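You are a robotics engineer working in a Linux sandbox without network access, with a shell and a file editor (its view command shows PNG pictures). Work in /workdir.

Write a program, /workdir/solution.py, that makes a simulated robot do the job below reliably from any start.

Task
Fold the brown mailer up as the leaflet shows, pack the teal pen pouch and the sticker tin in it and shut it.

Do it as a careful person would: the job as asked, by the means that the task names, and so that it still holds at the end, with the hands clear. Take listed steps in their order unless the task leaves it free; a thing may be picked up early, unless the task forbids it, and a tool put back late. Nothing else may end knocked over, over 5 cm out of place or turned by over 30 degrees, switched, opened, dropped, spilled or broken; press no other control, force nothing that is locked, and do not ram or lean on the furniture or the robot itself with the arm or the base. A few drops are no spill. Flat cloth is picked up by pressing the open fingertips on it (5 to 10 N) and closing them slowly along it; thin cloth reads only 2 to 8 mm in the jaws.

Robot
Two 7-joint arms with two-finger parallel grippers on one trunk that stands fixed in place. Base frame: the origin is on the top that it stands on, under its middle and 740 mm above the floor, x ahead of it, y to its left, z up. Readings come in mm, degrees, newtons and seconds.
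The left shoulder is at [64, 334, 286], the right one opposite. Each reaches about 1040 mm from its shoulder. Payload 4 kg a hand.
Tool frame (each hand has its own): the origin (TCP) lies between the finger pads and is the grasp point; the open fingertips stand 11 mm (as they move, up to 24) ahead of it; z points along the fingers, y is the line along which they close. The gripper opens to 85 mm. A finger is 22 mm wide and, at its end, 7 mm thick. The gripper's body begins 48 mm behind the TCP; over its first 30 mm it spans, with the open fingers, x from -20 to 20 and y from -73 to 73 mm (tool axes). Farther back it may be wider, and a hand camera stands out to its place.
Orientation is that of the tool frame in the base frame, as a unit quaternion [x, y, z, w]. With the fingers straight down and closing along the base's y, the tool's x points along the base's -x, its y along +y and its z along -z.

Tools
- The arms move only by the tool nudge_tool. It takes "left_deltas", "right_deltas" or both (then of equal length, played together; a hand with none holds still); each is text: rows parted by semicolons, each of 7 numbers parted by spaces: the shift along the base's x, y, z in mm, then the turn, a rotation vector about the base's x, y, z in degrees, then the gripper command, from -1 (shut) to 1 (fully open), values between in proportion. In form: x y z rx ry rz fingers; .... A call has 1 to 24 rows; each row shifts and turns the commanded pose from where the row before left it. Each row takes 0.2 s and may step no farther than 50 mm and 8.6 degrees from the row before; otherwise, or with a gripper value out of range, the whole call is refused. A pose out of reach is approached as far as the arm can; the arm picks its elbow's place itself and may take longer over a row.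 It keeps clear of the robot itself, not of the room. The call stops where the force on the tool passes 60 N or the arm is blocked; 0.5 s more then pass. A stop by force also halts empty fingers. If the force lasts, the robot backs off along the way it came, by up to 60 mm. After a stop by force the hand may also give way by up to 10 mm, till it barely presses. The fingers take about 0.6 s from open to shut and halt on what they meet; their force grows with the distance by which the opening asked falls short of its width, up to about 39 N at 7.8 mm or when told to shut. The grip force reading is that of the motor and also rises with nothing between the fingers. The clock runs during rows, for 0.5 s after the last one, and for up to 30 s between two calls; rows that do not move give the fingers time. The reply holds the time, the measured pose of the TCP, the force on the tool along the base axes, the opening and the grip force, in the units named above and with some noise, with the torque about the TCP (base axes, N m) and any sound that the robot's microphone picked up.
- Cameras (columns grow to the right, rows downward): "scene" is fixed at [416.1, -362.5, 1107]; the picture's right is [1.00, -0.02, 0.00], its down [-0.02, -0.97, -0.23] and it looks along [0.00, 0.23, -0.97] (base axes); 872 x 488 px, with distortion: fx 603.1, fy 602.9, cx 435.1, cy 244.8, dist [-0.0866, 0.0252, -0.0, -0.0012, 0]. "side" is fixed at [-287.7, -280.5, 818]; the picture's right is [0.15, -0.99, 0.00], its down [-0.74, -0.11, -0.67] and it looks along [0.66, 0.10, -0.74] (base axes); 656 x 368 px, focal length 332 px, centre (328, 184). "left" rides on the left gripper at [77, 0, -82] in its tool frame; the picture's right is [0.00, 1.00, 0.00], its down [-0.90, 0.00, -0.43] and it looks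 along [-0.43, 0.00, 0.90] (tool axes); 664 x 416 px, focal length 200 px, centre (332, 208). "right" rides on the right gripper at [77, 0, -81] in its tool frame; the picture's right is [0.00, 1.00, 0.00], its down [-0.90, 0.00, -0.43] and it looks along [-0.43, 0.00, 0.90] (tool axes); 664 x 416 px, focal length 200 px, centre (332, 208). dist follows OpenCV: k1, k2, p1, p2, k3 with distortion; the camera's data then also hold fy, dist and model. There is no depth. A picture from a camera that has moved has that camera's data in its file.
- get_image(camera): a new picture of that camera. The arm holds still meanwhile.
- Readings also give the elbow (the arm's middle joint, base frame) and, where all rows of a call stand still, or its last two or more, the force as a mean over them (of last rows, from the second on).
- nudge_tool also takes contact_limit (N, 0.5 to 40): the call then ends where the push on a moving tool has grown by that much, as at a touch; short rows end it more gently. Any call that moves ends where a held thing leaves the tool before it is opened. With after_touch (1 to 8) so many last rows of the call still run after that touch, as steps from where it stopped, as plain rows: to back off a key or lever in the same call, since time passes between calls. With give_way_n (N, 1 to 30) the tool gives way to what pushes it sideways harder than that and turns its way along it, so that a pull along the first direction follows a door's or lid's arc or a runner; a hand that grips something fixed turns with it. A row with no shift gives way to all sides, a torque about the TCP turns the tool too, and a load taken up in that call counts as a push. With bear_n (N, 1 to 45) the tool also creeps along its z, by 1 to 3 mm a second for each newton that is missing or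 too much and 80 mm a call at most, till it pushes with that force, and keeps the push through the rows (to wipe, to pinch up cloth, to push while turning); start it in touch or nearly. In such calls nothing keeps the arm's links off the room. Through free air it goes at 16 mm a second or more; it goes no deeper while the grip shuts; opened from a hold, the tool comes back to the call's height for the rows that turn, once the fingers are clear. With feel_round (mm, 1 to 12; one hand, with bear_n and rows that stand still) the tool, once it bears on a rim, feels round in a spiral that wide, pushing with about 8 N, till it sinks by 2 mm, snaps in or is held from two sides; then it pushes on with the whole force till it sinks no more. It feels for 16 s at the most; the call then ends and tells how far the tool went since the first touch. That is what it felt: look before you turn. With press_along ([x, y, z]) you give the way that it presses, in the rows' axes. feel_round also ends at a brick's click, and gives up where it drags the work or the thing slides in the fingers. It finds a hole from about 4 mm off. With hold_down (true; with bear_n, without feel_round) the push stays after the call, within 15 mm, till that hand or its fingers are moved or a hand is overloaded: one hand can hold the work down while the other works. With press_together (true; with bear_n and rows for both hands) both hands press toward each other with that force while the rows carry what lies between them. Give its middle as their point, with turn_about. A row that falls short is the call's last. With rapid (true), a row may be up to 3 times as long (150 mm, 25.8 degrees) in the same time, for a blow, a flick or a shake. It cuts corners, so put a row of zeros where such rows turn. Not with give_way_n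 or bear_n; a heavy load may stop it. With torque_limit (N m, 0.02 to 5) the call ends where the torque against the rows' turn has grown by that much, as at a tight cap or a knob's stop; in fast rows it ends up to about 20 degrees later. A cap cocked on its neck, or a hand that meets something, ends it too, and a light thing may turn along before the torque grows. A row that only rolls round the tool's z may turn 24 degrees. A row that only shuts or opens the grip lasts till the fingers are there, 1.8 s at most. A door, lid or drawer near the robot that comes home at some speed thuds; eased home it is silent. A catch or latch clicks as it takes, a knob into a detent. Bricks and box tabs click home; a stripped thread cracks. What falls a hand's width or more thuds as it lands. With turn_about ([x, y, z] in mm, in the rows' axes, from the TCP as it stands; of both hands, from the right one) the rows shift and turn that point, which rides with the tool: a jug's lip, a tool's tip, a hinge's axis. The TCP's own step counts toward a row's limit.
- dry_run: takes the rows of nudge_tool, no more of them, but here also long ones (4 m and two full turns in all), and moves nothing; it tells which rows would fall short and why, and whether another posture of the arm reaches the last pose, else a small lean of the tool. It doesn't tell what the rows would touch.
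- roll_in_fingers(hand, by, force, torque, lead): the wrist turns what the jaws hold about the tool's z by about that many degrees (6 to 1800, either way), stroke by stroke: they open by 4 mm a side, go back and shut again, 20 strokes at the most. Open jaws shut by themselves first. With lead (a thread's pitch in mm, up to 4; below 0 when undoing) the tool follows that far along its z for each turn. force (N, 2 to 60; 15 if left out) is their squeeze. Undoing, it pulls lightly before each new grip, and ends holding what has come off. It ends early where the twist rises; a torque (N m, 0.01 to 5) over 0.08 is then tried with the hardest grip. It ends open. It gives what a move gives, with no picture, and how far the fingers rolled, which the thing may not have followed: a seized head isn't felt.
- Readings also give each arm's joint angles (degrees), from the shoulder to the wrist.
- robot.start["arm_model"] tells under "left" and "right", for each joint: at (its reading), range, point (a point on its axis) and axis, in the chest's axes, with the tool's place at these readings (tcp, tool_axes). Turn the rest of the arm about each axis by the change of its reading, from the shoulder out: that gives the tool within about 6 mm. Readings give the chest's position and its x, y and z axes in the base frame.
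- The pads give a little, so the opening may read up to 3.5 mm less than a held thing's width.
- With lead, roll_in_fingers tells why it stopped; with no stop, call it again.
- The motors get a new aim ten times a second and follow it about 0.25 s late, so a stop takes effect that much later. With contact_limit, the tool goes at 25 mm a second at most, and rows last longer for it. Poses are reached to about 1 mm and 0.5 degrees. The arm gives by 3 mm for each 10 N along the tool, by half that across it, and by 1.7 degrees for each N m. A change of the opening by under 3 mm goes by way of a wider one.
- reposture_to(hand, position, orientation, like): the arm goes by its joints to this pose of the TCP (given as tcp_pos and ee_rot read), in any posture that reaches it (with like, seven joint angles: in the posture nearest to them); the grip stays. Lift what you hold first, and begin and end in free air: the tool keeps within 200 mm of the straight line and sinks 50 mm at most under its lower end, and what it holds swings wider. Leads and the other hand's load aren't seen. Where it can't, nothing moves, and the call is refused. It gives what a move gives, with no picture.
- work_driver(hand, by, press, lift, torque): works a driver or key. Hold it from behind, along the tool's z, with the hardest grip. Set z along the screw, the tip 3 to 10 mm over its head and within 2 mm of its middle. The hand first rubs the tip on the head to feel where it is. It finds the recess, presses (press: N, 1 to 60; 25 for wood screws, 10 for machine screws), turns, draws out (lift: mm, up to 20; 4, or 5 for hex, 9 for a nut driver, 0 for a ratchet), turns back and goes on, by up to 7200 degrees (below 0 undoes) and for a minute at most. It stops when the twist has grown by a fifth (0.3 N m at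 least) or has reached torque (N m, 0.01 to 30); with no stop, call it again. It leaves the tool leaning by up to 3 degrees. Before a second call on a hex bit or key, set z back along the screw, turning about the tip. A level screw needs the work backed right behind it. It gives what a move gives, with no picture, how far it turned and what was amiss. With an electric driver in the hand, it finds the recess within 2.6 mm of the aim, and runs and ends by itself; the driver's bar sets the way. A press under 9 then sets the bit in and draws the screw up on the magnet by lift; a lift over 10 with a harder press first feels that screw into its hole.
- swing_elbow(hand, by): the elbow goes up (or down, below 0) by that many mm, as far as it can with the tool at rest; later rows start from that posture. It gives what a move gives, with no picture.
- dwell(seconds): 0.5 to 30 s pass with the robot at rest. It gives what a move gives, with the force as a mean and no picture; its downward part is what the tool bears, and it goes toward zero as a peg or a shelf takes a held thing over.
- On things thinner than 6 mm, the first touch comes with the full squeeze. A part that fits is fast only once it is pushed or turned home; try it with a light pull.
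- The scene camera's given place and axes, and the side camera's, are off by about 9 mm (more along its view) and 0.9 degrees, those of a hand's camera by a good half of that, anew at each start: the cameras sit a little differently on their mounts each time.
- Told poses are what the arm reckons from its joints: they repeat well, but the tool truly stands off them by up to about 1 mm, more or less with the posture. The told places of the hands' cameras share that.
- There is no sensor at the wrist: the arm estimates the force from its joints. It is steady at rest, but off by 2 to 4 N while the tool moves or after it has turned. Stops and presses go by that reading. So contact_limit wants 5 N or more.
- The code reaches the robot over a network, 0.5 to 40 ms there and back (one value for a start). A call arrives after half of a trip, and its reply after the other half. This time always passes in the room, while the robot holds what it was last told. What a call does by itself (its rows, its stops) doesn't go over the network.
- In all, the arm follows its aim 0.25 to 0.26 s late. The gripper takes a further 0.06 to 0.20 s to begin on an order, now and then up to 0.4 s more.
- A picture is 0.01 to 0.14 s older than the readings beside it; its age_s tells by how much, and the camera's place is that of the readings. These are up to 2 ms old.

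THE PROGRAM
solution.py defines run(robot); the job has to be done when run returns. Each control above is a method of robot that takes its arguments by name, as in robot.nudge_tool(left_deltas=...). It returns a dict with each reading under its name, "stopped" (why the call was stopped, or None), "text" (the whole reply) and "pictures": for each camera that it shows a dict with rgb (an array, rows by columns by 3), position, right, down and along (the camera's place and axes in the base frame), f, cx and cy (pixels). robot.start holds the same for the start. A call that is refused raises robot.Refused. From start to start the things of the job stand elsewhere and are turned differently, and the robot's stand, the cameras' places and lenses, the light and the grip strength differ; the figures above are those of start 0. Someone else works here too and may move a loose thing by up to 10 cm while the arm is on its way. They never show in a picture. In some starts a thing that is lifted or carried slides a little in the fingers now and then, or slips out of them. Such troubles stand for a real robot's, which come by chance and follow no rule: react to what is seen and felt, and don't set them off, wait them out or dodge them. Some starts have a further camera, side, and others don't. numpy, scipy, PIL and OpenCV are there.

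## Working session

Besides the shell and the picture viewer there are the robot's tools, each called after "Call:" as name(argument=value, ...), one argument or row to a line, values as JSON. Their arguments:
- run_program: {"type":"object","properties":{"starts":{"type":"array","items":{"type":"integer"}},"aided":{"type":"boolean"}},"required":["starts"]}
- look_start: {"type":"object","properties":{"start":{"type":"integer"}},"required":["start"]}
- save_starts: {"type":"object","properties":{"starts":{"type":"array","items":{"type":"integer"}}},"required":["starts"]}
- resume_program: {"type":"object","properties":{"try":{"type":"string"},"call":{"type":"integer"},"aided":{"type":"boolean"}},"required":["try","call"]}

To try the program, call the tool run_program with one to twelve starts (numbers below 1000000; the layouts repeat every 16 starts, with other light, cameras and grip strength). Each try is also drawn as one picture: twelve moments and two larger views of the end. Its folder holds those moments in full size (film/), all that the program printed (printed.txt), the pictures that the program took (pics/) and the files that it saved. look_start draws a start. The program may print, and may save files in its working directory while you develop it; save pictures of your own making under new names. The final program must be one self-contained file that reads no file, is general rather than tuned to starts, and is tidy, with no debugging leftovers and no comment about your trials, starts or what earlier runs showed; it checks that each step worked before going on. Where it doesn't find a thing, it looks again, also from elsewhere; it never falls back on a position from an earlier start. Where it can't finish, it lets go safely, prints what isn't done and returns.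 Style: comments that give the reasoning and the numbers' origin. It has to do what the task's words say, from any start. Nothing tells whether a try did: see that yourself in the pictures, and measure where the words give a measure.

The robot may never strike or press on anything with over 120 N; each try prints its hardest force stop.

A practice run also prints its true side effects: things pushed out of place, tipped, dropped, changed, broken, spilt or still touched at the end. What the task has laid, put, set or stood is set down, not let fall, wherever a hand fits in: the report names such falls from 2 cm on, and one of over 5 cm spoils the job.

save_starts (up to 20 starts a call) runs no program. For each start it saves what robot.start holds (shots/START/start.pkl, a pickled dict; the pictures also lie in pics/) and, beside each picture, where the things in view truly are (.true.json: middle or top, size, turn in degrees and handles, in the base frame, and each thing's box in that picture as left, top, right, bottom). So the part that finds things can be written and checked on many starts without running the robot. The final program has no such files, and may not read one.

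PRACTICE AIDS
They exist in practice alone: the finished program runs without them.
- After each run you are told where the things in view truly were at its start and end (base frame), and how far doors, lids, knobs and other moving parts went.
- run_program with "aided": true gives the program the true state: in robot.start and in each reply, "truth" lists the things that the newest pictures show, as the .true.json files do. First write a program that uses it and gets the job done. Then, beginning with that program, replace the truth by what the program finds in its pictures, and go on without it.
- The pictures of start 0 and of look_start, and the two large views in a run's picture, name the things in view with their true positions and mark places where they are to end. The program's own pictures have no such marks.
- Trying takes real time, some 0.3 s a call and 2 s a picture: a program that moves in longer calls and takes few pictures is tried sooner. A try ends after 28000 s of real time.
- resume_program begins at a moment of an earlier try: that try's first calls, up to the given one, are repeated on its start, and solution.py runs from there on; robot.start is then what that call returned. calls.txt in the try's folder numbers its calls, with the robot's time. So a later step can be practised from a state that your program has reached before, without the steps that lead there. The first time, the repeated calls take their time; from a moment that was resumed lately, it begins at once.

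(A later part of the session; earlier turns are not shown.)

Call:
run_program(
  starts=[704,705,713,715,717,718,711,719,706,707,708,709],
)

```text
start 704: the program ran to its end; ended at 741 s after 444 calls; force stops 0; side effects: none; picture: runs/077_start704/film.png
truly, at the start (base frame, mm): brown mailer middle [431.0, -230.0, 2.0], turned -29.0 degrees; teal pen pouch middle [18.0, -120.0, 11.0], turned 90.0 degrees; brown mailer inside top [433.0, -227.0, 3.0], turned -29.0 degrees; sticker tin middle [822.0, -46.0, 9.0], turned 119.0 degrees; mailer leaflet middle [440.0, 177.0, 133.0], turned -12.0 degrees; brown mailer left lid wing middle [420.0, -24.0, 2.0], turned to 0.0 degrees (shut 90.0, open 0.0); brown mailer right front ear middle [493.0, -365.0, 2.0], turned to -0.0 degrees (shut 90.0, open 0.0); brown mailer left back ear middle [369.0, -96.0, 2.0], turned to 0.0 degrees (shut 90.0, open 0.0); brown mailer front wall middle [388.0, -307.0, 2.0], turned to 0.0 degrees (shut 90.0, open 0.0); brown mailer right outer wall middle [544.0, -294.0, 2.0], turned to -0.0 degrees (shut 90.0, open 0.0); brown mailer right wall top middle [575.0, -311.0, 2.0], turned to 0.0 degrees (shut 90.0, open 0.0); brown mailer lid middle [516.0, -78.0, 2.0], turned to -0.0 degrees (shut 90.0, open 0.0); brown mailer right inner wall middle [604.0, -328.0, 2.0], turned to 0.0 degrees (shut 90.0, open 0.0); brown mailer tuck flap middle [557.0, -6.0, 2.0], turned to -0.0 degrees (shut 90.0, open 0.0); brown mailer left wall top middle [287.0, -150.0, 2.0], turned to 0.0 degrees (shut 90.0, open 0.0); brown mailer left inner wall middle [257.0, -133.0, 2.0], turned to 0.0 degrees (shut 90.0, open 0.0)
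truly, at the end (base frame, mm): brown mailer middle [333.0, -159.0, 2.0], turned 101.0 degrees; teal pen pouch middle [340.0, -162.0, 14.0], turned -169.0 degrees; brown mailer inside top [329.0, -160.0, 3.0], turned 101.0 degrees; sticker tin middle [338.0, -158.0, 34.0], turned -89.0 degrees; brown mailer right wall top middle [316.0, -65.0, 65.0], turned to 89.1 degrees (shut 90.0, open 0.0); brown mailer left wall top middle [351.0, -252.0, 65.0], turned to 90.9 degrees (shut 90.0, open 0.0); brown mailer right lid wing middle [310.0, -74.0, 42.0], turned to 88.9 degrees (shut 90.0, open 0.0); brown mailer left lid wing middle [342.0, -246.0, 42.0], turned to 88.9 degrees (shut 90.0, open 0.0); brown mailer right outer wall middle [315.0, -62.0, 33.0], turned to 89.5 degrees (shut 90.0, open 0.0); brown mailer left outer wall middle [352.0, -256.0, 33.0], turned to 89.5 degrees (shut 90.0, open 0.0); brown mailer right inner wall middle [316.0, -69.0, 34.0], turned to 90.2 degrees (shut 90.0, open 0.0); brown mailer left inner wall middle [350.0, -249.0, 33.0], turned to 88.4 degrees (shut 90.0, open 0.0); brown mailer right front ear middle [350.0, -59.0, 34.0], turned to 89.4 degrees (shut 90.0, open 0.0); brown mailer left front ear middle [385.0, -246.0, 34.0], turned to 89.4 degrees (shut 90.0, open 0.0); brown mailer left back ear middle [317.0, -259.0, 34.0], turned to 89.4 degrees (shut 90.0, open 0.0); brown mailer right back ear middle [282.0, -72.0, 34.0], turned to 89.4 degrees (shut 90.0, open 0.0)
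truly, parts that move: brown mailer left lid wing turns from 90 (shut) to 0 (open) degrees: 0 at the start, 0 to 97.1 on the way, 88.9 at the end; brown mailer right front ear turns from 90 (shut) to 0 (open) degrees: -0 at the start, -26.9 to 150.2 on the way, 89.4 at the end; brown mailer left back ear turns from 90 (shut) to 0 (open) degrees: 0 at the start, 0 to 170.3 on the way, 89.4 at the end; brown mailer front wall turns from 90 (shut) to 0 (open) degrees: 0 at the start, 0 to 146.1 on the way, 84.3 at the end; brown mailer right outer wall turns from 90 (shut) to 0 (open) degrees: -0 at the start, -0.1 to 90.4 on the way, 89.5 at the end; brown mailer right wall top turns from 90 (shut) to 0 (open) degrees: 0 at the start, -0.7 to 95.6 on the way, 89.1 at the end; brown mailer lid turns from 90 (shut) to 0 (open) degrees: -0 at the start, -1.6 to 95 on the way, 95 at the end; brown mailer right inner wall turns from 90 (shut) to 0 (open) degrees: 0 at the start, -0.5 to 110.9 on the way, 90.2 at the end

start 705: the program ran to its end; ended at 727 s after 436 calls; force stops 0; side effects: none; picture: runs/077_start705/film.png
truly, at the start (base frame, mm): brown mailer middle [252.0, -183.0, 2.0], turned 125.0 degrees; teal pen pouch middle [182.0, -568.0, 11.0], turned -44.0 degrees; brown mailer inside top [249.0, -186.0, 3.0], turned 125.0 degrees; sticker tin middle [260.0, 86.0, 9.0], turned 59.0 degrees; brown mailer front wall middle [324.0, -133.0, 2.0], turned to 0.0 degrees (shut 90.0, open 0.0); brown mailer right front ear middle [255.0, -36.0, 2.0], turned to -0.0 degrees (shut 90.0, open 0.0); brown mailer left front ear middle [392.0, -233.0, 2.0], turned to -0.0 degrees (shut 90.0, open 0.0); brown mailer right outer wall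 middle [178.0, -77.0, 2.0], turned to -0.0 degrees (shut 90.0, open 0.0); brown mailer right wall top middle [158.0, -48.0, 2.0], turned to 0.0 degrees (shut 90.0, open 0.0); brown mailer right inner wall middle [139.0, -20.0, 2.0], turned to 0.0 degrees (shut 90.0, open 0.0); brown mailer left outer wall middle [326.0, -290.0, 2.0], turned to -0.0 degrees (shut 90.0, open 0.0); brown mailer back wall middle [180.0, -234.0, 2.0], turned to -0.0 degrees (shut 90.0, open 0.0); brown mailer left wall top middle [346.0, -319.0, 2.0], turned to -0.0 degrees (shut 90.0, open 0.0); brown mailer right back ear middle [113.0, -134.0, 2.0], turned to 0.0 degrees (shut 90.0, open 0.0); brown mailer left inner wall middle [366.0, -347.0, 2.0], turned to -0.0 degrees (shut 90.0, open 0.0); brown mailer left back ear middle [249.0, -331.0, 2.0], turned to 0.0 degrees (shut 90.0, open 0.0)
truly, at the end (base frame, mm): brown mailer middle [319.0, -142.0, 2.0], turned 102.0 degrees; teal pen pouch middle [329.0, -142.0, 14.0], turned -168.0 degrees; brown mailer inside top [315.0, -143.0, 3.0], turned 102.0 degrees; sticker tin middle [326.0, -140.0, 34.0], turned 148.0 degrees; brown mailer left wall top middle [338.0, -235.0, 65.0], turned to 89.3 degrees (shut 90.0, open 0.0); brown mailer right wall top middle [299.0, -48.0, 65.0], turned to 88.4 degrees (shut 90.0, open 0.0); brown mailer left lid wing middle [330.0, -229.0, 42.0], turned to 89.0 degrees (shut 90.0, open 0.0); brown mailer right lid wing middle [294.0, -57.0, 42.0], turned to 89.0 degrees (shut 90.0, open 0.0); brown mailer right outer wall middle [298.0, -45.0, 33.0], turned to 89.5 degrees (shut 90.0, open 0.0); brown mailer left outer wall middle [339.0, -238.0, 33.0], turned to 89.5 degrees (shut 90.0, open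 0.0); brown mailer right inner wall middle [300.0, -52.0, 34.0], turned to 90.9 degrees (shut 90.0, open 0.0); brown mailer left inner wall middle [337.0, -231.0, 34.0], turned to 90.0 degrees (shut 90.0, open 0.0); brown mailer left front ear middle [372.0, -228.0, 34.0], turned to 89.4 degrees (shut 90.0, open 0.0); brown mailer right front ear middle [333.0, -41.0, 34.0], turned to 89.4 degrees (shut 90.0, open 0.0); brown mailer right back ear middle [266.0, -56.0, 34.0], turned to 89.4 degrees (shut 90.0, open 0.0); brown mailer left back ear middle [304.0, -242.0, 34.0], turned to 89.4 degrees (shut 90.0, open 0.0)
truly, parts that move: brown mailer front wall turns from 90 (shut) to 0 (open) degrees: 0 at the start, 0 to 149.4 on the way, 84 at the end; brown mailer right front ear turns from 90 (shut) to 0 (open) degrees: -0 at the start, -38.4 to 149.1 on the way, 89.4 at the end; brown mailer left front ear turns from 90 (shut) to 0 (open) degrees: -0 at the start, -38.4 to 150.2 on the way, 89.4 at the end; brown mailer right outer wall turns from 90 (shut) to 0 (open) degrees: -0 at the start, -0 to 90.4 on the way, 89.5 at the end; brown mailer right wall top turns from 90 (shut) to 0 (open) degrees: 0 at the start, 0 to 99.3 on the way, 88.4 at the end; brown mailer right inner wall turns from 90 (shut) to 0 (open) degrees: 0 at the start, 0 to 99.5 on the way, 90.9 at the end; brown mailer left outer wall turns from 90 (shut) to 0 (open) degrees: -0 at the start, -0 to 90.1 on the way, 89.5 at the end; brown mailer back wall turns from 90 (shut) to 0 (open) degrees: -0 at the start, -0 to 87 on the way, 84.8 at the end
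sticker tin: it has been moved

start 713: the program ran to its end; ended at 698 s after 419 calls; force stops 0; side effects: none; picture: runs/077_start713/film.png
truly, at the start (base frame, mm): brown mailer middle [217.0, -244.0, 2.0], turned 80.0 degrees; teal pen pouch middle [206.0, -594.0, 11.0], turned -146.0 degrees; brown mailer inside top [213.0, -244.0, 3.0], turned 80.0 degrees; sticker tin middle [109.0, 46.0, 9.0], turned -131.0 degrees; brown mailer right front ear middle [323.0, -141.0, 2.0], turned to -0.0 degrees (shut 90.0, open 0.0); brown mailer right inner wall middle [252.0, -48.0, 2.0], turned to 0.0 degrees (shut 90.0, open 0.0); brown mailer right wall top middle [246.0, -82.0, 2.0], turned to 0.0 degrees (shut 90.0, open 0.0); brown mailer right outer wall middle [239.0, -116.0, 2.0], turned to -0.0 degrees (shut 90.0, open 0.0); brown mailer front wall middle [303.0, -260.0, 2.0], turned to 0.0 degrees (shut 90.0, open 0.0); brown mailer left inner wall middle [182.0, -440.0, 2.0], turned to 0.0 degrees (shut 90.0, open 0.0)
truly, at the end (base frame, mm): brown mailer middle [329.0, -141.0, 2.0], turned 103.0 degrees; teal pen pouch middle [330.0, -147.0, 14.0], turned 12.0 degrees; brown mailer inside top [325.0, -142.0, 3.0], turned 103.0 degrees; sticker tin middle [333.0, -141.0, 34.0], turned -60.0 degrees; brown mailer left wall top middle [350.0, -234.0, 64.0], turned to 91.2 degrees (shut 90.0, open 0.0); brown mailer right wall top middle [308.0, -48.0, 65.0], turned to 90.1 degrees (shut 90.0, open 0.0); brown mailer left lid wing middle [342.0, -228.0, 42.0], turned to 88.9 degrees (shut 90.0, open 0.0); brown mailer right lid wing middle [304.0, -57.0, 42.0], turned to 88.9 degrees (shut 90.0, open 0.0); brown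 mailer left outer wall middle [350.0, -237.0, 33.0], turned to 89.5 degrees (shut 90.0, open 0.0); brown mailer right outer wall middle [308.0, -45.0, 33.0], turned to 89.5 degrees (shut 90.0, open 0.0); brown mailer left inner wall middle [349.0, -230.0, 33.0], turned to 88.1 degrees (shut 90.0, open 0.0); brown mailer right inner wall middle [309.0, -52.0, 34.0], turned to 89.2 degrees (shut 90.0, open 0.0); brown mailer left front ear middle [382.0, -227.0, 33.0], turned to 89.5 degrees (shut 90.0, open 0.0); brown mailer left back ear middle [316.0, -241.0, 34.0], turned to 89.5 degrees (shut 90.0, open 0.0); brown mailer right front ear middle [341.0, -41.0, 33.0], turned to 89.5 degrees (shut 90.0, open 0.0); brown mailer right back ear middle [275.0, -56.0, 34.0], turned to 89.5 degrees (shut 90.0, open 0.0)
truly, parts that move: brown mailer right front ear turns from 90 (shut) to 0 (open) degrees: -0 at the start, -28 to 150.1 on the way, 89.5 at the end; brown mailer right inner wall turns from 90 (shut) to 0 (open) degrees: 0 at the start, 0 to 110.1 on the way, 89.2 at the end; brown mailer right wall top turns from 90 (shut) to 0 (open) degrees: 0 at the start, 0 to 99.3 on the way, 90.1 at the end; brown mailer right outer wall turns from 90 (shut) to 0 (open) degrees: -0 at the start, -0 to 90.4 on the way, 89.5 at the end; brown mailer front wall turns from 90 (shut) to 0 (open) degrees: 0 at the start, -0.1 to 147.1 on the way, 86.7 at the end; brown mailer left inner wall turns from 90 (shut) to 0 (open) degrees: 0 at the start, 0 to 102 on the way, 88.1 at the end; brown mailer left front ear turns from 90 (shut) to 0 (open) degrees: -0 at the start, -28 to 149.8 on the way, 89.5 at the end; brown mailer right lid wing turns from 90 (shut) to 0 (open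) degrees: 0 at the start, 0 to 96.7 on the way, 88.9 at the end

start 715: the program ran to its end; ended at 678 s after 402 calls; force stops 0; side effects: none; picture: runs/077_start715/film.png
truly, at the start (base frame, mm): brown mailer middle [254.0, -154.0, 2.0], turned 115.0 degrees; teal pen pouch middle [228.0, -517.0, 11.0], turned -48.0 degrees; brown mailer inside top [250.0, -155.0, 3.0], turned 115.0 degrees; sticker tin middle [145.0, 171.0, 9.0], turned 133.0 degrees; brown mailer left inner wall middle [337.0, -334.0, 2.0], turned to 0.0 degrees (shut 90.0, open 0.0); brown mailer left wall top middle [323.0, -303.0, 2.0], turned to 0.0 degrees (shut 90.0, open 0.0); brown mailer left outer wall middle [308.0, -272.0, 2.0], turned to -0.0 degrees (shut 90.0, open 0.0); brown mailer front wall middle [333.0, -117.0, 2.0], turned to 0.0 degrees (shut 90.0, open 0.0); brown mailer left front ear middle [382.0, -226.0, 2.0], turned to -0.0 degrees (shut 90.0, open 0.0); brown mailer left back ear middle [225.0, -299.0, 2.0], turned to 0.0 degrees (shut 90.0, open 0.0); brown mailer right front ear middle [282.0, -8.0, 2.0], turned to -0.0 degrees (shut 90.0, open 0.0); brown mailer left lid wing middle [141.0, -327.0, 2.0], turned to 0.0 degrees (shut 90.0, open 0.0)
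truly, at the end (base frame, mm): brown mailer middle [331.0, -137.0, 2.0], turned 103.0 degrees; teal pen pouch middle [335.0, -140.0, 14.0], turned 13.0 degrees; brown mailer inside top [327.0, -138.0, 3.0], turned 103.0 degrees; sticker tin middle [337.0, -135.0, 34.0], turned -124.0 degrees; brown mailer right wall top middle [309.0, -45.0, 65.0], turned to 90.9 degrees (shut 90.0, open 0.0); brown mailer left wall top middle [353.0, -230.0, 64.0], turned to 92.2 degrees (shut 90.0, open 0.0); brown mailer right lid wing middle [306.0, -53.0, 41.0], turned to 89.0 degrees (shut 90.0, open 0.0); brown mailer left lid wing middle [347.0, -223.0, 41.0], turned to 89.0 degrees (shut 90.0, open 0.0); brown mailer right outer wall middle [308.0, -41.0, 33.0], turned to 89.5 degrees (shut 90.0, open 0.0); brown mailer left outer wall middle [354.0, -233.0, 33.0], turned to 89.5 degrees (shut 90.0, open 0.0); brown mailer right inner wall middle [310.0, -48.0, 33.0], turned to 88.5 degrees (shut 90.0, open 0.0); brown mailer left inner wall middle [352.0, -226.0, 33.0], turned to 87.2 degrees (shut 90.0, open 0.0); brown mailer left back ear middle [321.0, -238.0, 33.0], turned to 89.5 degrees (shut 90.0, open 0.0); brown mailer right front ear middle [340.0, -37.0, 33.0], turned to 89.5 degrees (shut 90.0, open 0.0); brown mailer left front ear middle [384.0, -222.0, 33.0], turned to 89.5 degrees (shut 90.0, open 0.0); brown mailer lid middle [326.0, -138.0, 65.0], turned to 92.9 degrees (shut 90.0, open 0.0)
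truly, parts that move: brown mailer left inner wall turns from 90 (shut) to 0 (open) degrees: 0 at the start, 0 to 109.7 on the way, 87.2 at the end; brown mailer left wall top turns from 90 (shut) to 0 (open) degrees: 0 at the start, 0 to 93.8 on the way, 92.2 at the end; brown mailer left outer wall turns from 90 (shut) to 0 (open) degrees: -0 at the start, -0 to 90.2 on the way, 89.5 at the end; brown mailer front wall turns from 90 (shut) to 0 (open) degrees: 0 at the start, 0 to 147.2 on the way, 87.8 at the end; brown mailer left front ear turns from 90 (shut) to 0 (open) degrees: -0 at the start, -28.6 to 150.6 on the way, 89.5 at the end; brown mailer left back ear turns from 90 (shut) to 0 (open) degrees: 0 at the start, 0 to 170.2 on the way, 89.5 at the end; brown mailer right front ear turns from 90 (shut) to 0 (open) degrees: -0 at the start, -28.6 to 149.4 on the way, 89.5 at the end; brown mailer left lid wing turns from 90 (shut) to 0 (open) degrees: 0 at the start, 0 to 96.5 on the way, 89 at the end

start 717: the program ran to its end; ended at 704 s after 419 calls; force stops 0; side effects: none; picture: runs/077_start717/film.png
truly, at the start (base frame, mm): brown mailer middle [232.0, -146.0, 2.0], turned 102.0 degrees; teal pen pouch middle [177.0, -606.0, 11.0], turned -32.0 degrees; brown mailer inside top [228.0, -147.0, 3.0], turned 102.0 degrees; sticker tin middle [120.0, 110.0, 9.0], turned 75.0 degrees; brown mailer right front ear middle [292.0, -11.0, 2.0], turned to -0.0 degrees (shut 90.0, open 0.0); brown mailer front wall middle [318.0, -128.0, 2.0], turned to 0.0 degrees (shut 90.0, open 0.0); brown mailer right outer wall middle [205.0, -19.0, 2.0], turned to -0.0 degrees (shut 90.0, open 0.0); brown mailer right wall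 top middle [198.0, 15.0, 2.0], turned to 0.0 degrees (shut 90.0, open 0.0); brown mailer right inner wall middle [190.0, 48.0, 2.0], turned to 0.0 degrees (shut 90.0, open 0.0); brown mailer left front ear middle [342.0, -246.0, 2.0], turned to -0.0 degrees (shut 90.0, open 0.0); brown mailer right back ear middle [122.0, -47.0, 2.0], turned to 0.0 degrees (shut 90.0, open 0.0); brown mailer back wall middle [146.0, -165.0, 2.0], turned to -0.0 degrees (shut 90.0, open 0.0); brown mailer left outer wall middle [259.0, -274.0, 2.0], turned to -0.0 degrees (shut 90.0, open 0.0); brown mailer left wall top middle [266.0, -308.0, 2.0], turned to 0.0 degrees (shut 90.0, open 0.0); brown mailer left back ear middle [172.0, -282.0, 2.0], turned to 0.0 degrees (shut 90.0, open 0.0); brown mailer right lid wing middle [38.0, -75.0, 2.0], turned to 0.0 degrees (shut 90.0, open 0.0)
truly, at the end (base frame, mm): brown mailer middle [325.0, -144.0, 2.0], turned 102.0 degrees; teal pen pouch middle [330.0, -148.0, 14.0], turned -169.0 degrees; brown mailer inside top [321.0, -145.0, 3.0], turned 102.0 degrees; sticker tin middle [327.0, -144.0, 34.0], turned -173.0 degrees; brown mailer left wall top middle [345.0, -237.0, 64.0], turned to 92.1 degrees (shut 90.0, open 0.0); brown mailer right wall top middle [304.0, -51.0, 65.0], turned to 90.9 degrees (shut 90.0, open 0.0); brown mailer left lid wing middle [337.0, -231.0, 41.0], turned to 89.0 degrees (shut 90.0, open 0.0); brown mailer right lid wing middle [299.0, -60.0, 41.0], turned to 89.0 degrees (shut 90.0, open 0.0); brown mailer left outer wall middle [346.0, -241.0, 33.0], turned to 89.5 degrees (shut 90.0, open 0.0); brown mailer right outer wall middle [303.0, -48.0, 33.0], turned to 89.5 degrees (shut 90.0, open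 0.0); brown mailer right inner wall middle [305.0, -55.0, 33.0], turned to 88.4 degrees (shut 90.0, open 0.0); brown mailer left inner wall middle [344.0, -234.0, 33.0], turned to 87.3 degrees (shut 90.0, open 0.0); brown mailer right front ear middle [337.0, -44.0, 33.0], turned to 89.5 degrees (shut 90.0, open 0.0); brown mailer left front ear middle [378.0, -230.0, 33.0], turned to 89.5 degrees (shut 90.0, open 0.0); brown mailer left back ear middle [312.0, -245.0, 34.0], turned to 89.5 degrees (shut 90.0, open 0.0); brown mailer right back ear middle [271.0, -59.0, 34.0], turned to 89.5 degrees (shut 90.0, open 0.0)
truly, parts that move: brown mailer right front ear turns from 90 (shut) to 0 (open) degrees: -0 at the start, -34.3 to 148.6 on the way, 89.5 at the end; brown mailer front wall turns from 90 (shut) to 0 (open) degrees: 0 at the start, 0 to 148.4 on the way, 86.5 at the end; brown mailer right outer wall turns from 90 (shut) to 0 (open) degrees: -0 at the start, -0 to 90.4 on the way, 89.5 at the end; brown mailer right wall top turns from 90 (shut) to 0 (open) degrees: 0 at the start, 0 to 99.1 on the way, 90.9 at the end; brown mailer right inner wall turns from 90 (shut) to 0 (open) degrees: 0 at the start, 0 to 99.1 on the way, 88.4 at the end; brown mailer left front ear turns from 90 (shut) to 0 (open) degrees: -0 at the start, -34.3 to 151 on the way, 89.5 at the end; brown mailer right back ear turns from 90 (shut) to 0 (open) degrees: 0 at the start, 0 to 169.3 on the way, 89.5 at the end; brown mailer back wall turns from 90 (shut) to 0 (open) degrees: -0 at the start, -0 to 86.3 on the way, 85 at the end

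start 718: the program ran to its end; ended at 232 s after 137 calls; force stops 0; side effects: none; picture: runs/077_start718/film.png
truly, at the start (base frame, mm): brown mailer middle [138.0, 160.0, 2.0], turned 129.0 degrees; teal pen pouch middle [72.0, 545.0, 11.0], turned 164.0 degrees; brown mailer inside top [135.0, 157.0, 3.0], turned 129.0 degrees; sticker tin middle [37.0, -133.0, 9.0], turned -142.0 degrees; mailer leaflet middle [454.0, 195.0, 133.0], turned -73.0 degrees; brown mailer left inner wall middle [264.0, 6.0, 2.0], turned to 0.0 degrees (shut 90.0, open 0.0); brown mailer left wall top middle [242.0, 32.0, 2.0], turned to 0.0 degrees (shut 90.0, open 0.0); brown mailer left front ear middle [281.0, 122.0, 2.0], turned to -0.0 degrees (shut 90.0, open 0.0); brown mailer left outer wall middle [220.0, 59.0, 2.0], turned to -0.0 degrees (shut 90.0, open 0.0); brown mailer left back ear middle [147.0, 12.0, 2.0], turned to 0.0 degrees (shut 90.0, open 0.0); brown mailer front wall middle [206.0, 215.0, 2.0], turned to 0.0 degrees (shut 90.0, open 0.0); brown mailer left lid wing middle [72.0, -36.0, 2.0], turned to 0.0 degrees (shut 90.0, open 0.0)
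truly, at the end (base frame, mm): brown mailer middle [172.0, 56.0, 2.0], turned 127.0 degrees; teal pen pouch middle [72.0, 545.0, 11.0], turned 164.0 degrees; brown mailer inside top [169.0, 53.0, 3.0], turned 127.0 degrees; sticker tin middle [536.0, -119.0, 9.0], turned 58.0 degrees; brown mailer left inner wall middle [292.0, -103.0, 2.0], turned to 0.1 degrees (shut 90.0, open 0.0); brown mailer left wall top middle [272.0, -75.0, 2.0], turned to -0.2 degrees (shut 90.0, open 0.0); brown mailer left outer wall middle [251.0, -48.0, 2.0], turned to 0.0 degrees (shut 90.0, open 0.0); brown mailer left front ear middle [314.0, 13.0, 2.0], turned to 0.0 degrees (shut 90.0, open 0.0); brown mailer left back ear middle [176.0, -92.0, 2.0], turned to 0.0 degrees (shut 90.0, open 0.0); brown mailer front wall middle [242.0, 109.0, 2.0], turned to 0.2 degrees (shut 90.0, open 0.0); mailer leaflet middle [454.0, 195.0, 133.0], turned -73.0 degrees; brown mailer left lid wing middle [100.0, -138.0, 2.0], turned to 0.1 degrees (shut 90.0, open 0.0); brown mailer back wall middle [102.0, 2.0, 2.0], turned to 0.0 degrees (shut 90.0, open 0.0); brown mailer lid middle [33.0, -50.0, 2.0], turned to 0.0 degrees (shut 90.0, open 0.0); brown mailer right front ear middle [168.0, 204.0, 2.0], turned to 0.1 degrees (shut 90.0, open 0.0); brown mailer right outer wall middle [93.0, 159.0, 2.0], turned to 0.0 degrees (shut 90.0, open 0.0)
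truly, parts that move: brown mailer left inner wall turns from 90 (shut) to 0 (open) degrees: 0 at the start, 0 to 1.1 on the way, 0.1 at the end; brown mailer left wall top turns from 90 (shut) to 0 (open) degrees: 0 at the start, -1.2 to 0 on the way, -0.2 at the end; brown mailer left front ear turns from 90 (shut) to 0 (open) degrees: -0 at the start, -0 to -0 on the way, 0 at the end; brown mailer left outer wall turns from 90 (shut) to 0 (open) degrees: -0 at the start, -0 to 0.1 on the way, 0 at the end; brown mailer left back ear turns from 90 (shut) to 0 (open) degrees: 0 at the start, 0 to 0 on the way, 0 at the end; brown mailer front wall turns from 90 (shut) to 0 (open) degrees: 0 at the start, 0 to 0.2 on the way, 0.2 at the end; brown mailer left lid wing turns from 90 (shut) to 0 (open) degrees: 0 at the start, 0 to 0.1 on the way, 0.1 at the end; brown mailer tuck flap turns from 90 (shut) to 0 (open) degrees: -0 at the start, -0 to -0 on the way, -0 at the end
fold the front wall: stopped in row 2 (right hand): the arm was blocked (upper arm on something outside); the commanded pose is now the measured one
fold the front wall: stopped in row 2 (right hand): the arm was blocked (upper arm on something outside); the commanded pose is now the measured one
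fold the front wall: stopped in row 2 (right hand): the arm was blocked (upper arm on something outside); the commanded pose is now the measured one
fold the front wall: right hand out of reach, approached as far as the arm can: row 1 (row 1: joint 6, 7 at its end (1 is at the shoulder); short by 21.0 mm and 7.0 degrees)
fold the front wall: right hand out of reach, approached as far as the arm can: row 1 (row 1: joint 6, 7 at its end (1 is at the shoulder); short by 18.0 mm and 6.0 degrees)
Stopped: could not fold the front wall. Not done: fold the front wall, fold the left back ear, fold the right back ear, fold the front ears, raise the back wall, fold the left side, fold the right side, pack the pen pouch, pack the sticker tin, crease the tuck flap, fold the wings in, shut the lid.

start 711: the program ran to its end; ended at 796 s after 476 calls; force stops 0; side effects: none; picture: runs/077_start711/film.png
truly, at the start (base frame, mm): brown mailer middle [186.0, 14.0, 2.0], turned 86.0 degrees; teal pen pouch middle [8.0, -208.0, 11.0], turned 74.0 degrees; brown mailer inside top [182.0, 14.0, 3.0], turned 86.0 degrees; sticker tin middle [226.0, 372.0, 9.0], turned -145.0 degrees; brown mailer left front ear middle [264.0, -112.0, 2.0], turned to -0.0 degrees (shut 90.0, open 0.0); brown mailer front wall middle [274.0, 8.0, 2.0], turned to 0.0 degrees (shut 90.0, open 0.0); brown mailer right front ear middle [282.0, 127.0, 2.0], turned to -0.0 degrees (shut 90.0, open 0.0); brown mailer left outer wall middle [177.0, -115.0, 2.0], turned to -0.0 degrees (shut 90.0, open 0.0)
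truly, at the end (base frame, mm): brown mailer middle [292.0, 0.0, 2.0], turned 88.0 degrees; teal pen pouch middle [299.0, -2.0, 14.0], turned -2.0 degrees; brown mailer inside top [288.0, 0.0, 3.0], turned 88.0 degrees; sticker tin middle [300.0, 1.0, 34.0], turned -17.0 degrees; brown mailer right wall top middle [295.0, 95.0, 64.0], turned to 92.8 degrees (shut 90.0, open 0.0); brown mailer left wall top middle [289.0, -95.0, 64.0], turned to 92.1 degrees (shut 90.0, open 0.0); brown mailer left lid wing middle [286.0, -87.0, 41.0], turned to 89.0 degrees (shut 90.0, open 0.0); brown mailer right lid wing middle [292.0, 88.0, 41.0], turned to 89.0 degrees (shut 90.0, open 0.0); brown mailer left outer wall middle [288.0, -98.0, 33.0], turned to 89.6 degrees (shut 90.0, open 0.0); brown mailer right outer wall middle [295.0, 99.0, 33.0], turned to 89.6 degrees (shut 90.0, open 0.0); brown mailer left inner wall middle [289.0, -91.0, 33.0], turned to 87.2 degrees (shut 90.0, open 0.0); brown mailer right inner wall middle [295.0, 92.0, 33.0], turned to 86.6 degrees (shut 90.0, open 0.0); brown mailer left front ear middle [320.0, -96.0, 32.0], turned to 89.5 degrees (shut 90.0, open 0.0); brown mailer right front ear middle [326.0, 94.0, 32.0], turned to 89.5 degrees (shut 90.0, open 0.0); brown mailer right back ear middle [263.0, 96.0, 32.0], turned to 89.5 degrees (shut 90.0, open 0.0); brown mailer left back ear middle [257.0, -94.0, 32.0], turned to 89.5 degrees (shut 90.0, open 0.0)
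truly, parts that move: brown mailer left front ear turns from 90 (shut) to 0 (open) degrees: -0 at the start, -42.4 to 149.6 on the way, 89.5 at the end; brown mailer front wall turns from 90 (shut) to 0 (open) degrees: 0 at the start, 0 to 150.4 on the way, 89.9 at the end; brown mailer right front ear turns from 90 (shut) to 0 (open) degrees: -0 at the start, -42.4 to 150.2 on the way, 89.5 at the end; brown mailer left outer wall turns from 90 (shut) to 0 (open) degrees: -0 at the start, -0 to 90.4 on the way, 89.6 at the end; brown mailer right inner wall turns from 90 (shut) to 0 (open) degrees: 0 at the start, -0.5 to 109.6 on the way, 86.6 at the end; brown mailer right wall top turns from 90 (shut) to 0 (open) degrees: 0 at the start, 0 to 99.5 on the way, 92.8 at the end; brown mailer right outer wall turns from 90 (shut) to 0 (open) degrees: -0 at the start, -0 to 90.4 on the way, 89.6 at the end; brown mailer right back ear turns from 90 (shut) to 0 (open) degrees: 0 at the start, -0.1 to 170 on the way, 89.5 at the end

start 719: the program ran to its end; ended at 773 s after 470 calls; force stops 1, the hardest at 60 N; side effects: none; picture: runs/077_start719/film.png
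truly, at the start (base frame, mm): brown mailer middle [253.0, 16.0, 2.0], turned 121.0 degrees; teal pen pouch middle [186.0, -298.0, 11.0], turned 10.0 degrees; brown mailer inside top [250.0, 13.0, 3.0], turned 121.0 degrees; sticker tin middle [270.0, 236.0, 9.0], turned 99.0 degrees; brown mailer left inner wall middle [356.0, -155.0, 2.0], turned to 0.0 degrees (shut 90.0, open 0.0); brown mailer front wall middle [328.0, 61.0, 2.0], turned to 0.0 degrees (shut 90.0, open 0.0); brown mailer left wall top middle [338.0, -126.0, 2.0], turned to 0.0 degrees (shut 90.0, open 0.0); brown mailer right front ear middle [265.0, 163.0, 2.0], turned to -0.0 degrees (shut 90.0, open 0.0); brown mailer left front ear middle [389.0, -42.0, 2.0], turned to -0.0 degrees (shut 90.0, open 0.0); brown mailer left outer wall middle [320.0, -96.0, 2.0], turned to -0.0 degrees (shut 90.0, open 0.0); brown mailer left back ear middle [241.0, -132.0, 2.0], turned to 0.0 degrees (shut 90.0, open 0.0); brown mailer right outer wall middle [186.0, 127.0, 2.0], turned to -0.0 degrees (shut 90.0, open 0.0); brown mailer right wall top middle [168.0, 157.0, 2.0], turned to 0.0 degrees (shut 90.0, open 0.0); brown mailer right inner wall middle [150.0, 186.0, 2.0], turned to 0.0 degrees (shut 90.0, open 0.0); brown mailer left lid wing middle [160.0, -169.0, 2.0], turned to 0.0 degrees (shut 90.0, open 0.0); brown mailer back wall middle [178.0, -30.0, 2.0], turned to -0.0 degrees (shut 90.0, open 0.0)
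truly, at the end (base frame, mm): brown mailer middle [326.0, -144.0, 2.0], turned 104.0 degrees; teal pen pouch middle [330.0, -146.0, 14.0], turned 14.0 degrees; brown mailer inside top [322.0, -145.0, 3.0], turned 104.0 degrees; sticker tin middle [331.0, -143.0, 34.0], turned -123.0 degrees; brown mailer left wall top middle [350.0, -237.0, 64.0], turned to 91.3 degrees (shut 90.0, open 0.0); brown mailer right wall top middle [303.0, -52.0, 65.0], turned to 90.2 degrees (shut 90.0, open 0.0); brown mailer left lid wing middle [342.0, -231.0, 42.0], turned to 88.9 degrees (shut 90.0, open 0.0); brown mailer right lid wing middle [299.0, -61.0, 42.0], turned to 88.9 degrees (shut 90.0, open 0.0); brown mailer left outer wall middle [351.0, -240.0, 33.0], turned to 89.5 degrees (shut 90.0, open 0.0); brown mailer right outer wall middle [302.0, -49.0, 33.0], turned to 89.5 degrees (shut 90.0, open 0.0); brown mailer left inner wall middle [349.0, -233.0, 33.0], turned to 88.0 degrees (shut 90.0, open 0.0); brown mailer right inner wall middle [303.0, -56.0, 34.0], turned to 89.1 degrees (shut 90.0, open 0.0); brown mailer left front ear middle [383.0, -228.0, 34.0], turned to 89.5 degrees (shut 90.0, open 0.0); brown mailer left back ear middle [317.0, -245.0, 34.0], turned to 89.5 degrees (shut 90.0, open 0.0); brown mailer right front ear middle [335.0, -44.0, 34.0], turned to 89.5 degrees (shut 90.0, open 0.0); brown mailer right back ear middle [270.0, -61.0, 34.0], turned to 89.5 degrees (shut 90.0, open 0.0)
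truly, parts that move: brown mailer left inner wall turns from 90 (shut) to 0 (open) degrees: 0 at the start, 0 to 109.4 on the way, 88 at the end; brown mailer front wall turns from 90 (shut) to 0 (open) degrees: 0 at the start, 0 to 150.6 on the way, 85.4 at the end; brown mailer left wall top turns from 90 (shut) to 0 (open) degrees: 0 at the start, 0 to 93.5 on the way, 91.3 at the end; brown mailer right front ear turns from 90 (shut) to 0 (open) degrees: -0 at the start, -43.3 to 149.6 on the way, 89.5 at the end; brown mailer left front ear turns from 90 (shut) to 0 (open) degrees: -0 at the start, -43.3 to 149.7 on the way, 89.5 at the end; brown mailer left outer wall turns from 90 (shut) to 0 (open) degrees: -0 at the start, -0 to 90.1 on the way, 89.5 at the end; brown mailer left back ear turns from 90 (shut) to 0 (open) degrees: 0 at the start, 0 to 170.6 on the way, 89.5 at the end; brown mailer right outer wall turns from 90 (shut) to 0 (open) degrees: -0 at the start, -0 to 90.4 on the way, 89.5 at the end
fold the right side: stopped in row 4 (right hand): the force on the tool passed its limit at 60 N (the readings are from after the stop); the commanded pose is now the measured one

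start 706: the program ran to its end; ended at 733 s after 436 calls; force stops 0; side effects: none; picture: runs/077_start706/film.png
truly, at the start (base frame, mm): brown mailer middle [248.0, 216.0, 2.0], turned 168.0 degrees; teal pen pouch middle [652.0, 155.0, 11.0], turned -116.0 degrees; brown mailer inside top [247.0, 213.0, 3.0], turned 168.0 degrees; sticker tin middle [17.0, 133.0, 9.0], turned 137.0 degrees; brown mailer left back ear middle [347.0, 106.0, 2.0], turned to 0.0 degrees (shut 90.0, open 0.0); brown mailer left lid wing middle [318.0, 22.0, 2.0], turned to 0.0 degrees (shut 90.0, open 0.0); brown mailer left wall top middle [409.0, 181.0, 2.0], turned to 0.0 degrees (shut 90.0, open 0.0); brown mailer left outer wall middle [375.0, 188.0, 2.0], turned to -0.0 degrees (shut 90.0, open 0.0); mailer leaflet middle [304.0, -178.0, 133.0], turned -180.0 degrees; brown mailer left inner wall middle [442.0, 174.0, 2.0], turned to 0.0 degrees (shut 90.0, open 0.0); brown mailer back wall middle [229.0, 130.0, 2.0], turned to -0.0 degrees (shut 90.0, open 0.0); brown mailer lid middle [210.0, 46.0, 2.0], turned to -0.0 degrees (shut 90.0, open 0.0); brown mailer tuck flap middle [193.0, -35.0, 2.0], turned to -0.0 degrees (shut 90.0, open 0.0); brown mailer left front ear middle [384.0, 275.0, 2.0], turned to -0.0 degrees (shut 90.0, open 0.0); brown mailer front wall middle [267.0, 302.0, 2.0], turned to 0.0 degrees (shut 90.0, open 0.0); brown mailer right lid wing middle [103.0, 69.0, 2.0], turned to 0.0 degrees (shut 90.0, open 0.0)
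truly, at the end (base frame, mm): brown mailer middle [341.0, 158.0, 2.0], turned 79.0 degrees; teal pen pouch middle [346.0, 154.0, 14.0], turned -13.0 degrees; brown mailer inside top [337.0, 159.0, 3.0], turned 79.0 degrees; sticker tin middle [348.0, 157.0, 34.0], turned -159.0 degrees; brown mailer right wall top middle [360.0, 252.0, 64.0], turned to 91.8 degrees (shut 90.0, open 0.0); brown mailer left wall top middle [322.0, 65.0, 65.0], turned to 90.7 degrees (shut 90.0, open 0.0); brown mailer right lid wing middle [353.0, 245.0, 41.0], turned to 89.0 degrees (shut 90.0, open 0.0); brown mailer left lid wing middle [318.0, 74.0, 41.0], turned to 89.0 degrees (shut 90.0, open 0.0); brown mailer right outer wall middle [361.0, 255.0, 33.0], turned to 89.5 degrees (shut 90.0, open 0.0); brown mailer left outer wall middle [322.0, 62.0, 33.0], turned to 89.5 degrees (shut 90.0, open 0.0); brown mailer right inner wall middle [359.0, 248.0, 33.0], turned to 87.5 degrees (shut 90.0, open 0.0); brown mailer left inner wall middle [323.0, 69.0, 33.0], turned to 88.7 degrees (shut 90.0, open 0.0); brown mailer right back ear middle [327.0, 258.0, 33.0], turned to 89.5 degrees (shut 90.0, open 0.0); brown mailer right front ear middle [393.0, 245.0, 33.0], turned to 89.5 degrees (shut 90.0, open 0.0); brown mailer left front ear middle [355.0, 59.0, 33.0], turned to 89.5 degrees (shut 90.0, open 0.0); brown mailer left back ear middle [289.0, 72.0, 33.0], turned to 89.5 degrees (shut 90.0, open 0.0)
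truly, parts that move: brown mailer left back ear turns from 90 (shut) to 0 (open) degrees: 0 at the start, 0 to 170.6 on the way, 89.5 at the end; brown mailer left lid wing turns from 90 (shut) to 0 (open) degrees: 0 at the start, 0 to 94.8 on the way, 89 at the end; brown mailer left wall top turns from 90 (shut) to 0 (open) degrees: 0 at the start, -0.9 to 94.4 on the way, 90.7 at the end; brown mailer left outer wall turns from 90 (shut) to 0 (open) degrees: -0 at the start, -0 to 90.5 on the way, 89.5 at the end; brown mailer left inner wall turns from 90 (shut) to 0 (open) degrees: 0 at the start, -0.7 to 109.6 on the way, 88.7 at the end; brown mailer back wall turns from 90 (shut) to 0 (open) degrees: -0 at the start, -0 to 86.3 on the way, 85.8 at the end; brown mailer lid turns from 90 (shut) to 0 (open) degrees: -0 at the start, -1.4 to 93.9 on the way, 93.9 at the end; brown mailer tuck flap turns from 90 (shut) to 0 (open) degrees: -0 at the start, -1.1 to 116.6 on the way, 84.8 at the end

start 707: the program ran to its end; ended at 710 s after 427 calls; force stops 0; side effects: none; picture: runs/077_start707/film.png
truly, at the start (base frame, mm): brown mailer middle [206.0, -102.0, 2.0], turned 56.0 degrees; teal pen pouch middle [265.0, -399.0, 11.0], turned -36.0 degrees; brown mailer inside top [203.0, -100.0, 3.0], turned 56.0 degrees; sticker tin middle [62.0, 220.0, 9.0], turned -25.0 degrees; brown mailer right front ear middle [345.0, -51.0, 2.0], turned to -0.0 degrees (shut 90.0, open 0.0); brown mailer right inner wall middle [317.0, 63.0, 2.0], turned to 0.0 degrees (shut 90.0, open 0.0); brown mailer right wall top middle [298.0, 35.0, 2.0], turned to 0.0 degrees (shut 90.0, open 0.0); brown mailer right outer wall middle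 [279.0, 6.0, 2.0], turned to -0.0 degrees (shut 90.0, open 0.0); brown mailer front wall middle [279.0, -151.0, 2.0], turned to 0.0 degrees (shut 90.0, open 0.0)
truly, at the end (base frame, mm): brown mailer middle [324.0, -143.0, 2.0], turned 103.0 degrees; teal pen pouch middle [327.0, -144.0, 14.0], turned 14.0 degrees; brown mailer inside top [320.0, -144.0, 3.0], turned 103.0 degrees; sticker tin middle [331.0, -139.0, 34.0], turned 41.0 degrees; brown mailer left wall top middle [345.0, -236.0, 65.0], turned to 90.1 degrees (shut 90.0, open 0.0); brown mailer right wall top middle [303.0, -50.0, 65.0], turned to 89.1 degrees (shut 90.0, open 0.0); brown mailer left lid wing middle [336.0, -230.0, 41.0], turned to 89.0 degrees (shut 90.0, open 0.0); brown mailer right lid wing middle [298.0, -59.0, 41.0], turned to 89.0 degrees (shut 90.0, open 0.0); brown mailer left outer wall middle [346.0, -239.0, 33.0], turned to 89.5 degrees (shut 90.0, open 0.0); brown mailer right outer wall middle [302.0, -47.0, 33.0], turned to 89.5 degrees (shut 90.0, open 0.0); brown mailer left inner wall middle [344.0, -232.0, 34.0], turned to 89.2 degrees (shut 90.0, open 0.0); brown mailer right inner wall middle [304.0, -54.0, 34.0], turned to 90.2 degrees (shut 90.0, open 0.0); brown mailer left front ear middle [379.0, -228.0, 34.0], turned to 89.4 degrees (shut 90.0, open 0.0); brown mailer right front ear middle [337.0, -42.0, 34.0], turned to 89.4 degrees (shut 90.0, open 0.0); brown mailer left back ear middle [311.0, -243.0, 34.0], turned to 89.4 degrees (shut 90.0, open 0.0); brown mailer right back ear middle [269.0, -58.0, 34.0], turned to 89.4 degrees (shut 90.0, open 0.0)
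truly, parts that move: brown mailer right front ear turns from 90 (shut) to 0 (open) degrees: -0 at the start, -39.8 to 149.9 on the way, 89.4 at the end; brown mailer right inner wall turns from 90 (shut) to 0 (open) degrees: 0 at the start, 0 to 108.7 on the way, 90.2 at the end; brown mailer right wall top turns from 90 (shut) to 0 (open) degrees: 0 at the start, 0 to 99.6 on the way, 89.1 at the end; brown mailer right outer wall turns from 90 (shut) to 0 (open) degrees: -0 at the start, -0 to 90.4 on the way, 89.5 at the end; brown mailer front wall turns from 90 (shut) to 0 (open) degrees: 0 at the start, 0 to 149.7 on the way, 84.2 at the end; brown mailer left front ear turns from 90 (shut) to 0 (open) degrees: -0 at the start, -39.8 to 149.2 on the way, 89.4 at the end; brown mailer left inner wall turns from 90 (shut) to 0 (open) degrees: 0 at the start, 0 to 110.1 on the way, 89.2 at the end; brown mailer left wall top turns from 90 (shut) to 0 (open) degrees: 0 at the start, 0 to 93.8 on the way, 90.1 at the end

start 708: the program ran to its end; ended at 717 s after 413 calls; force stops 0; side effects: none; picture: runs/077_start708/film.png
truly, at the start (base frame, mm): brown mailer middle [227.0, -31.0, 2.0], turned 73.0 degrees; teal pen pouch middle [267.0, -419.0, 11.0], turned 74.0 degrees; brown mailer inside top [223.0, -30.0, 3.0], turned 73.0 degrees; sticker tin middle [101.0, 224.0, 9.0], turned -22.0 degrees; brown mailer right front ear middle [345.0, 58.0, 2.0], turned to -0.0 degrees (shut 90.0, open 0.0); brown mailer right wall top middle [275.0, 127.0, 2.0], turned to 0.0 degrees (shut 90.0, open 0.0); brown mailer right inner wall middle [285.0, 159.0, 2.0], turned to 0.0 degrees (shut 90.0, open 0.0); brown mailer left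 front ear middle [275.0, -171.0, 2.0], turned to -0.0 degrees (shut 90.0, open 0.0); brown mailer right outer wall middle [265.0, 93.0, 2.0], turned to -0.0 degrees (shut 90.0, open 0.0); brown mailer front wall middle [311.0, -57.0, 2.0], turned to 0.0 degrees (shut 90.0, open 0.0); brown mailer left inner wall middle [170.0, -222.0, 2.0], turned to 0.0 degrees (shut 90.0, open 0.0); brown mailer left wall top middle [179.0, -189.0, 2.0], turned to 0.0 degrees (shut 90.0, open 0.0); brown mailer left outer wall middle [190.0, -156.0, 2.0], turned to -0.0 degrees (shut 90.0, open 0.0); brown mailer right back ear middle [179.0, 109.0, 2.0], turned to 0.0 degrees (shut 90.0, open 0.0); brown mailer back wall middle [143.0, -6.0, 2.0], turned to -0.0 degrees (shut 90.0, open 0.0)
truly, at the end (base frame, mm): brown mailer middle [325.0, -140.0, 2.0], turned 102.0 degrees; teal pen pouch middle [332.0, -142.0, 14.0], turned -168.0 degrees; brown mailer inside top [321.0, -141.0, 3.0], turned 102.0 degrees; sticker tin middle [333.0, -138.0, 34.0], turned 50.0 degrees; brown mailer left wall top middle [345.0, -233.0, 64.0], turned to 91.9 degrees (shut 90.0, open 0.0); brown mailer right wall top middle [304.0, -47.0, 65.0], turned to 90.9 degrees (shut 90.0, open 0.0); brown mailer left lid wing middle [340.0, -226.0, 41.0], turned to 89.0 degrees (shut 90.0, open 0.0); brown mailer right lid wing middle [303.0, -55.0, 41.0], turned to 89.0 degrees (shut 90.0, open 0.0); brown mailer left outer wall middle [346.0, -236.0, 33.0], turned to 89.5 degrees (shut 90.0, open 0.0); brown mailer right outer wall middle [304.0, -44.0, 33.0], turned to 89.5 degrees (shut 90.0, open 0.0); brown mailer left inner wall middle [344.0, -229.0, 33.0], turned to 87.4 degrees (shut 90.0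, open 0.0); brown mailer right inner wall middle [305.0, -51.0, 33.0], turned to 88.4 degrees (shut 90.0, open 0.0); brown mailer left front ear middle [377.0, -226.0, 33.0], turned to 89.5 degrees (shut 90.0, open 0.0); brown mailer right front ear middle [337.0, -40.0, 33.0], turned to 89.5 degrees (shut 90.0, open 0.0); brown mailer left back ear middle [313.0, -240.0, 32.0], turned to 89.5 degrees (shut 90.0, open 0.0); brown mailer right back ear middle [273.0, -54.0, 32.0], turned to 89.5 degrees (shut 90.0, open 0.0)
truly, parts that move: brown mailer right front ear turns from 90 (shut) to 0 (open) degrees: -0 at the start, -41.4 to 149.6 on the way, 89.5 at the end; brown mailer right wall top turns from 90 (shut) to 0 (open) degrees: 0 at the start, 0 to 99.4 on the way, 90.9 at the end; brown mailer right inner wall turns from 90 (shut) to 0 (open) degrees: 0 at the start, 0 to 109.7 on the way, 88.4 at the end; brown mailer left front ear turns from 90 (shut) to 0 (open) degrees: -0 at the start, -41.4 to 150.1 on the way, 89.5 at the end; brown mailer right outer wall turns from 90 (shut) to 0 (open) degrees: -0 at the start, -0 to 90.4 on the way, 89.5 at the end; brown mailer front wall turns from 90 (shut) to 0 (open) degrees: 0 at the start, -0.1 to 150.1 on the way, 87 at the end; brown mailer left inner wall turns from 90 (shut) to 0 (open) degrees: 0 at the start, 0 to 110 on the way, 87.4 at the end; brown mailer left wall top turns from 90 (shut) to 0 (open) degrees: 0 at the start, 0 to 93.9 on the way, 91.9 at the end

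start 709: the program ran to its end; ended at 721 s after 437 calls; force stops 0; side effects: none; picture: runs/077_start709/film.png
truly, at the start (base frame, mm): brown mailer middle [215.0, 11.0, 2.0], turned 65.0 degrees; teal pen pouch middle [196.0, -263.0, 11.0], turned 156.0 degrees; brown mailer inside top [211.0, 13.0, 3.0], turned 65.0 degrees; sticker tin middle [214.0, 285.0, 9.0], turned -171.0 degrees; brown mailer front wall middle [294.0, -26.0, 2.0], turned to 0.0 degrees (shut 90.0, open 0.0); brown mailer left front ear middle [242.0, -134.0, 2.0], turned to -0.0 degrees (shut 90.0, open 0.0); brown mailer right front ear middle [344.0, 83.0, 2.0], turned to -0.0 degrees (shut 90.0, open 0.0); brown mailer right inner wall middle [299.0, 192.0, 2.0], turned to 0.0 degrees (shut 90.0, open 0.0); brown mailer left outer wall middle [160.0, -107.0, 2.0], turned to -0.0 degrees (shut 90.0, open 0.0); brown mailer right wall top middle [284.0, 161.0, 2.0], turned to 0.0 degrees (shut 90.0, open 0.0); brown mailer left wall top middle [145.0, -138.0, 2.0], turned to 0.0 degrees (shut 90.0, open 0.0); brown mailer left inner wall middle [130.0, -169.0, 2.0], turned to 0.0 degrees (shut 90.0, open 0.0); brown mailer right outer wall middle [270.0, 129.0, 2.0], turned to -0.0 degrees (shut 90.0, open 0.0); brown mailer back wall middle [135.0, 48.0, 2.0], turned to -0.0 degrees (shut 90.0, open 0.0); brown mailer left back ear middle [85.0, -61.0, 2.0], turned to 0.0 degrees (shut 90.0, open 0.0); brown mailer right back ear middle [187.0, 157.0, 2.0], turned to 0.0 degrees (shut 90.0, open 0.0)
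truly, at the end (base frame, mm): brown mailer middle [325.0, -117.0, 2.0], turned 101.0 degrees; teal pen pouch middle [327.0, -121.0, 14.0], turned -169.0 degrees; brown mailer inside top [321.0, -118.0, 3.0], turned 101.0 degrees; sticker tin middle [330.0, -117.0, 34.0], turned -141.0 degrees; brown mailer left wall top middle [344.0, -211.0, 64.0], turned to 93.0 degrees (shut 90.0, open 0.0); brown mailer right wall top middle [306.0, -24.0, 64.0], turned to 91.1 degrees (shut 90.0, open 0.0); brown mailer left lid wing middle [338.0, -204.0, 42.0], turned to 88.9 degrees (shut 90.0, open 0.0); brown mailer right lid wing middle [303.0, -33.0, 42.0], turned to 88.9 degrees (shut 90.0, open 0.0); brown mailer left outer wall middle [344.0, -214.0, 33.0], turned to 89.5 degrees (shut 90.0, open 0.0); brown mailer right outer wall middle [305.0, -21.0, 33.0], turned to 89.5 degrees (shut 90.0, open 0.0); brown mailer left inner wall middle [343.0, -207.0, 33.0], turned to 86.4 degrees (shut 90.0, open 0.0); brown mailer right inner wall middle [307.0, -28.0, 33.0], turned to 88.2 degrees (shut 90.0, open 0.0); brown mailer left front ear middle [376.0, -204.0, 33.0], turned to 89.5 degrees (shut 90.0, open 0.0); brown mailer right front ear middle [339.0, -18.0, 33.0], turned to 89.5 degrees (shut 90.0, open 0.0); brown mailer left back ear middle [311.0, -217.0, 33.0], turned to 89.5 degrees (shut 90.0, open 0.0); brown mailer right back ear middle [273.0, -31.0, 33.0], turned to 89.5 degrees (shut 90.0, open 0.0)
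truly, parts that move: brown mailer front wall turns from 90 (shut) to 0 (open) degrees: 0 at the start, 0 to 149.5 on the way, 86.3 at the end; brown mailer left front ear turns from 90 (shut) to 0 (open) degrees: -0 at the start, -38.9 to 149 on the way, 89.5 at the end; brown mailer right front ear turns from 90 (shut) to 0 (open) degrees: -0 at the start, -38.9 to 150.4 on the way, 89.5 at the end; brown mailer right inner wall turns from 90 (shut) to 0 (open) degrees: 0 at the start, 0 to 99.1 on the way, 88.2 at the end; brown mailer left outer wall turns from 90 (shut) to 0 (open) degrees: -0 at the start, -0 to 90.1 on the way, 89.5 at the end; brown mailer right wall top turns from 90 (shut) to 0 (open) degrees: 0 at the start, 0 to 99.5 on the way, 91.1 at the end; brown mailer left wall top turns from 90 (shut) to 0 (open) degrees: 0 at the start, 0 to 93.9 on the way, 93 at the end; brown mailer left inner wall turns from 90 (shut) to 0 (open) degrees: 0 at the start, -0.6 to 100.8 on the way, 86.4 at the end
```

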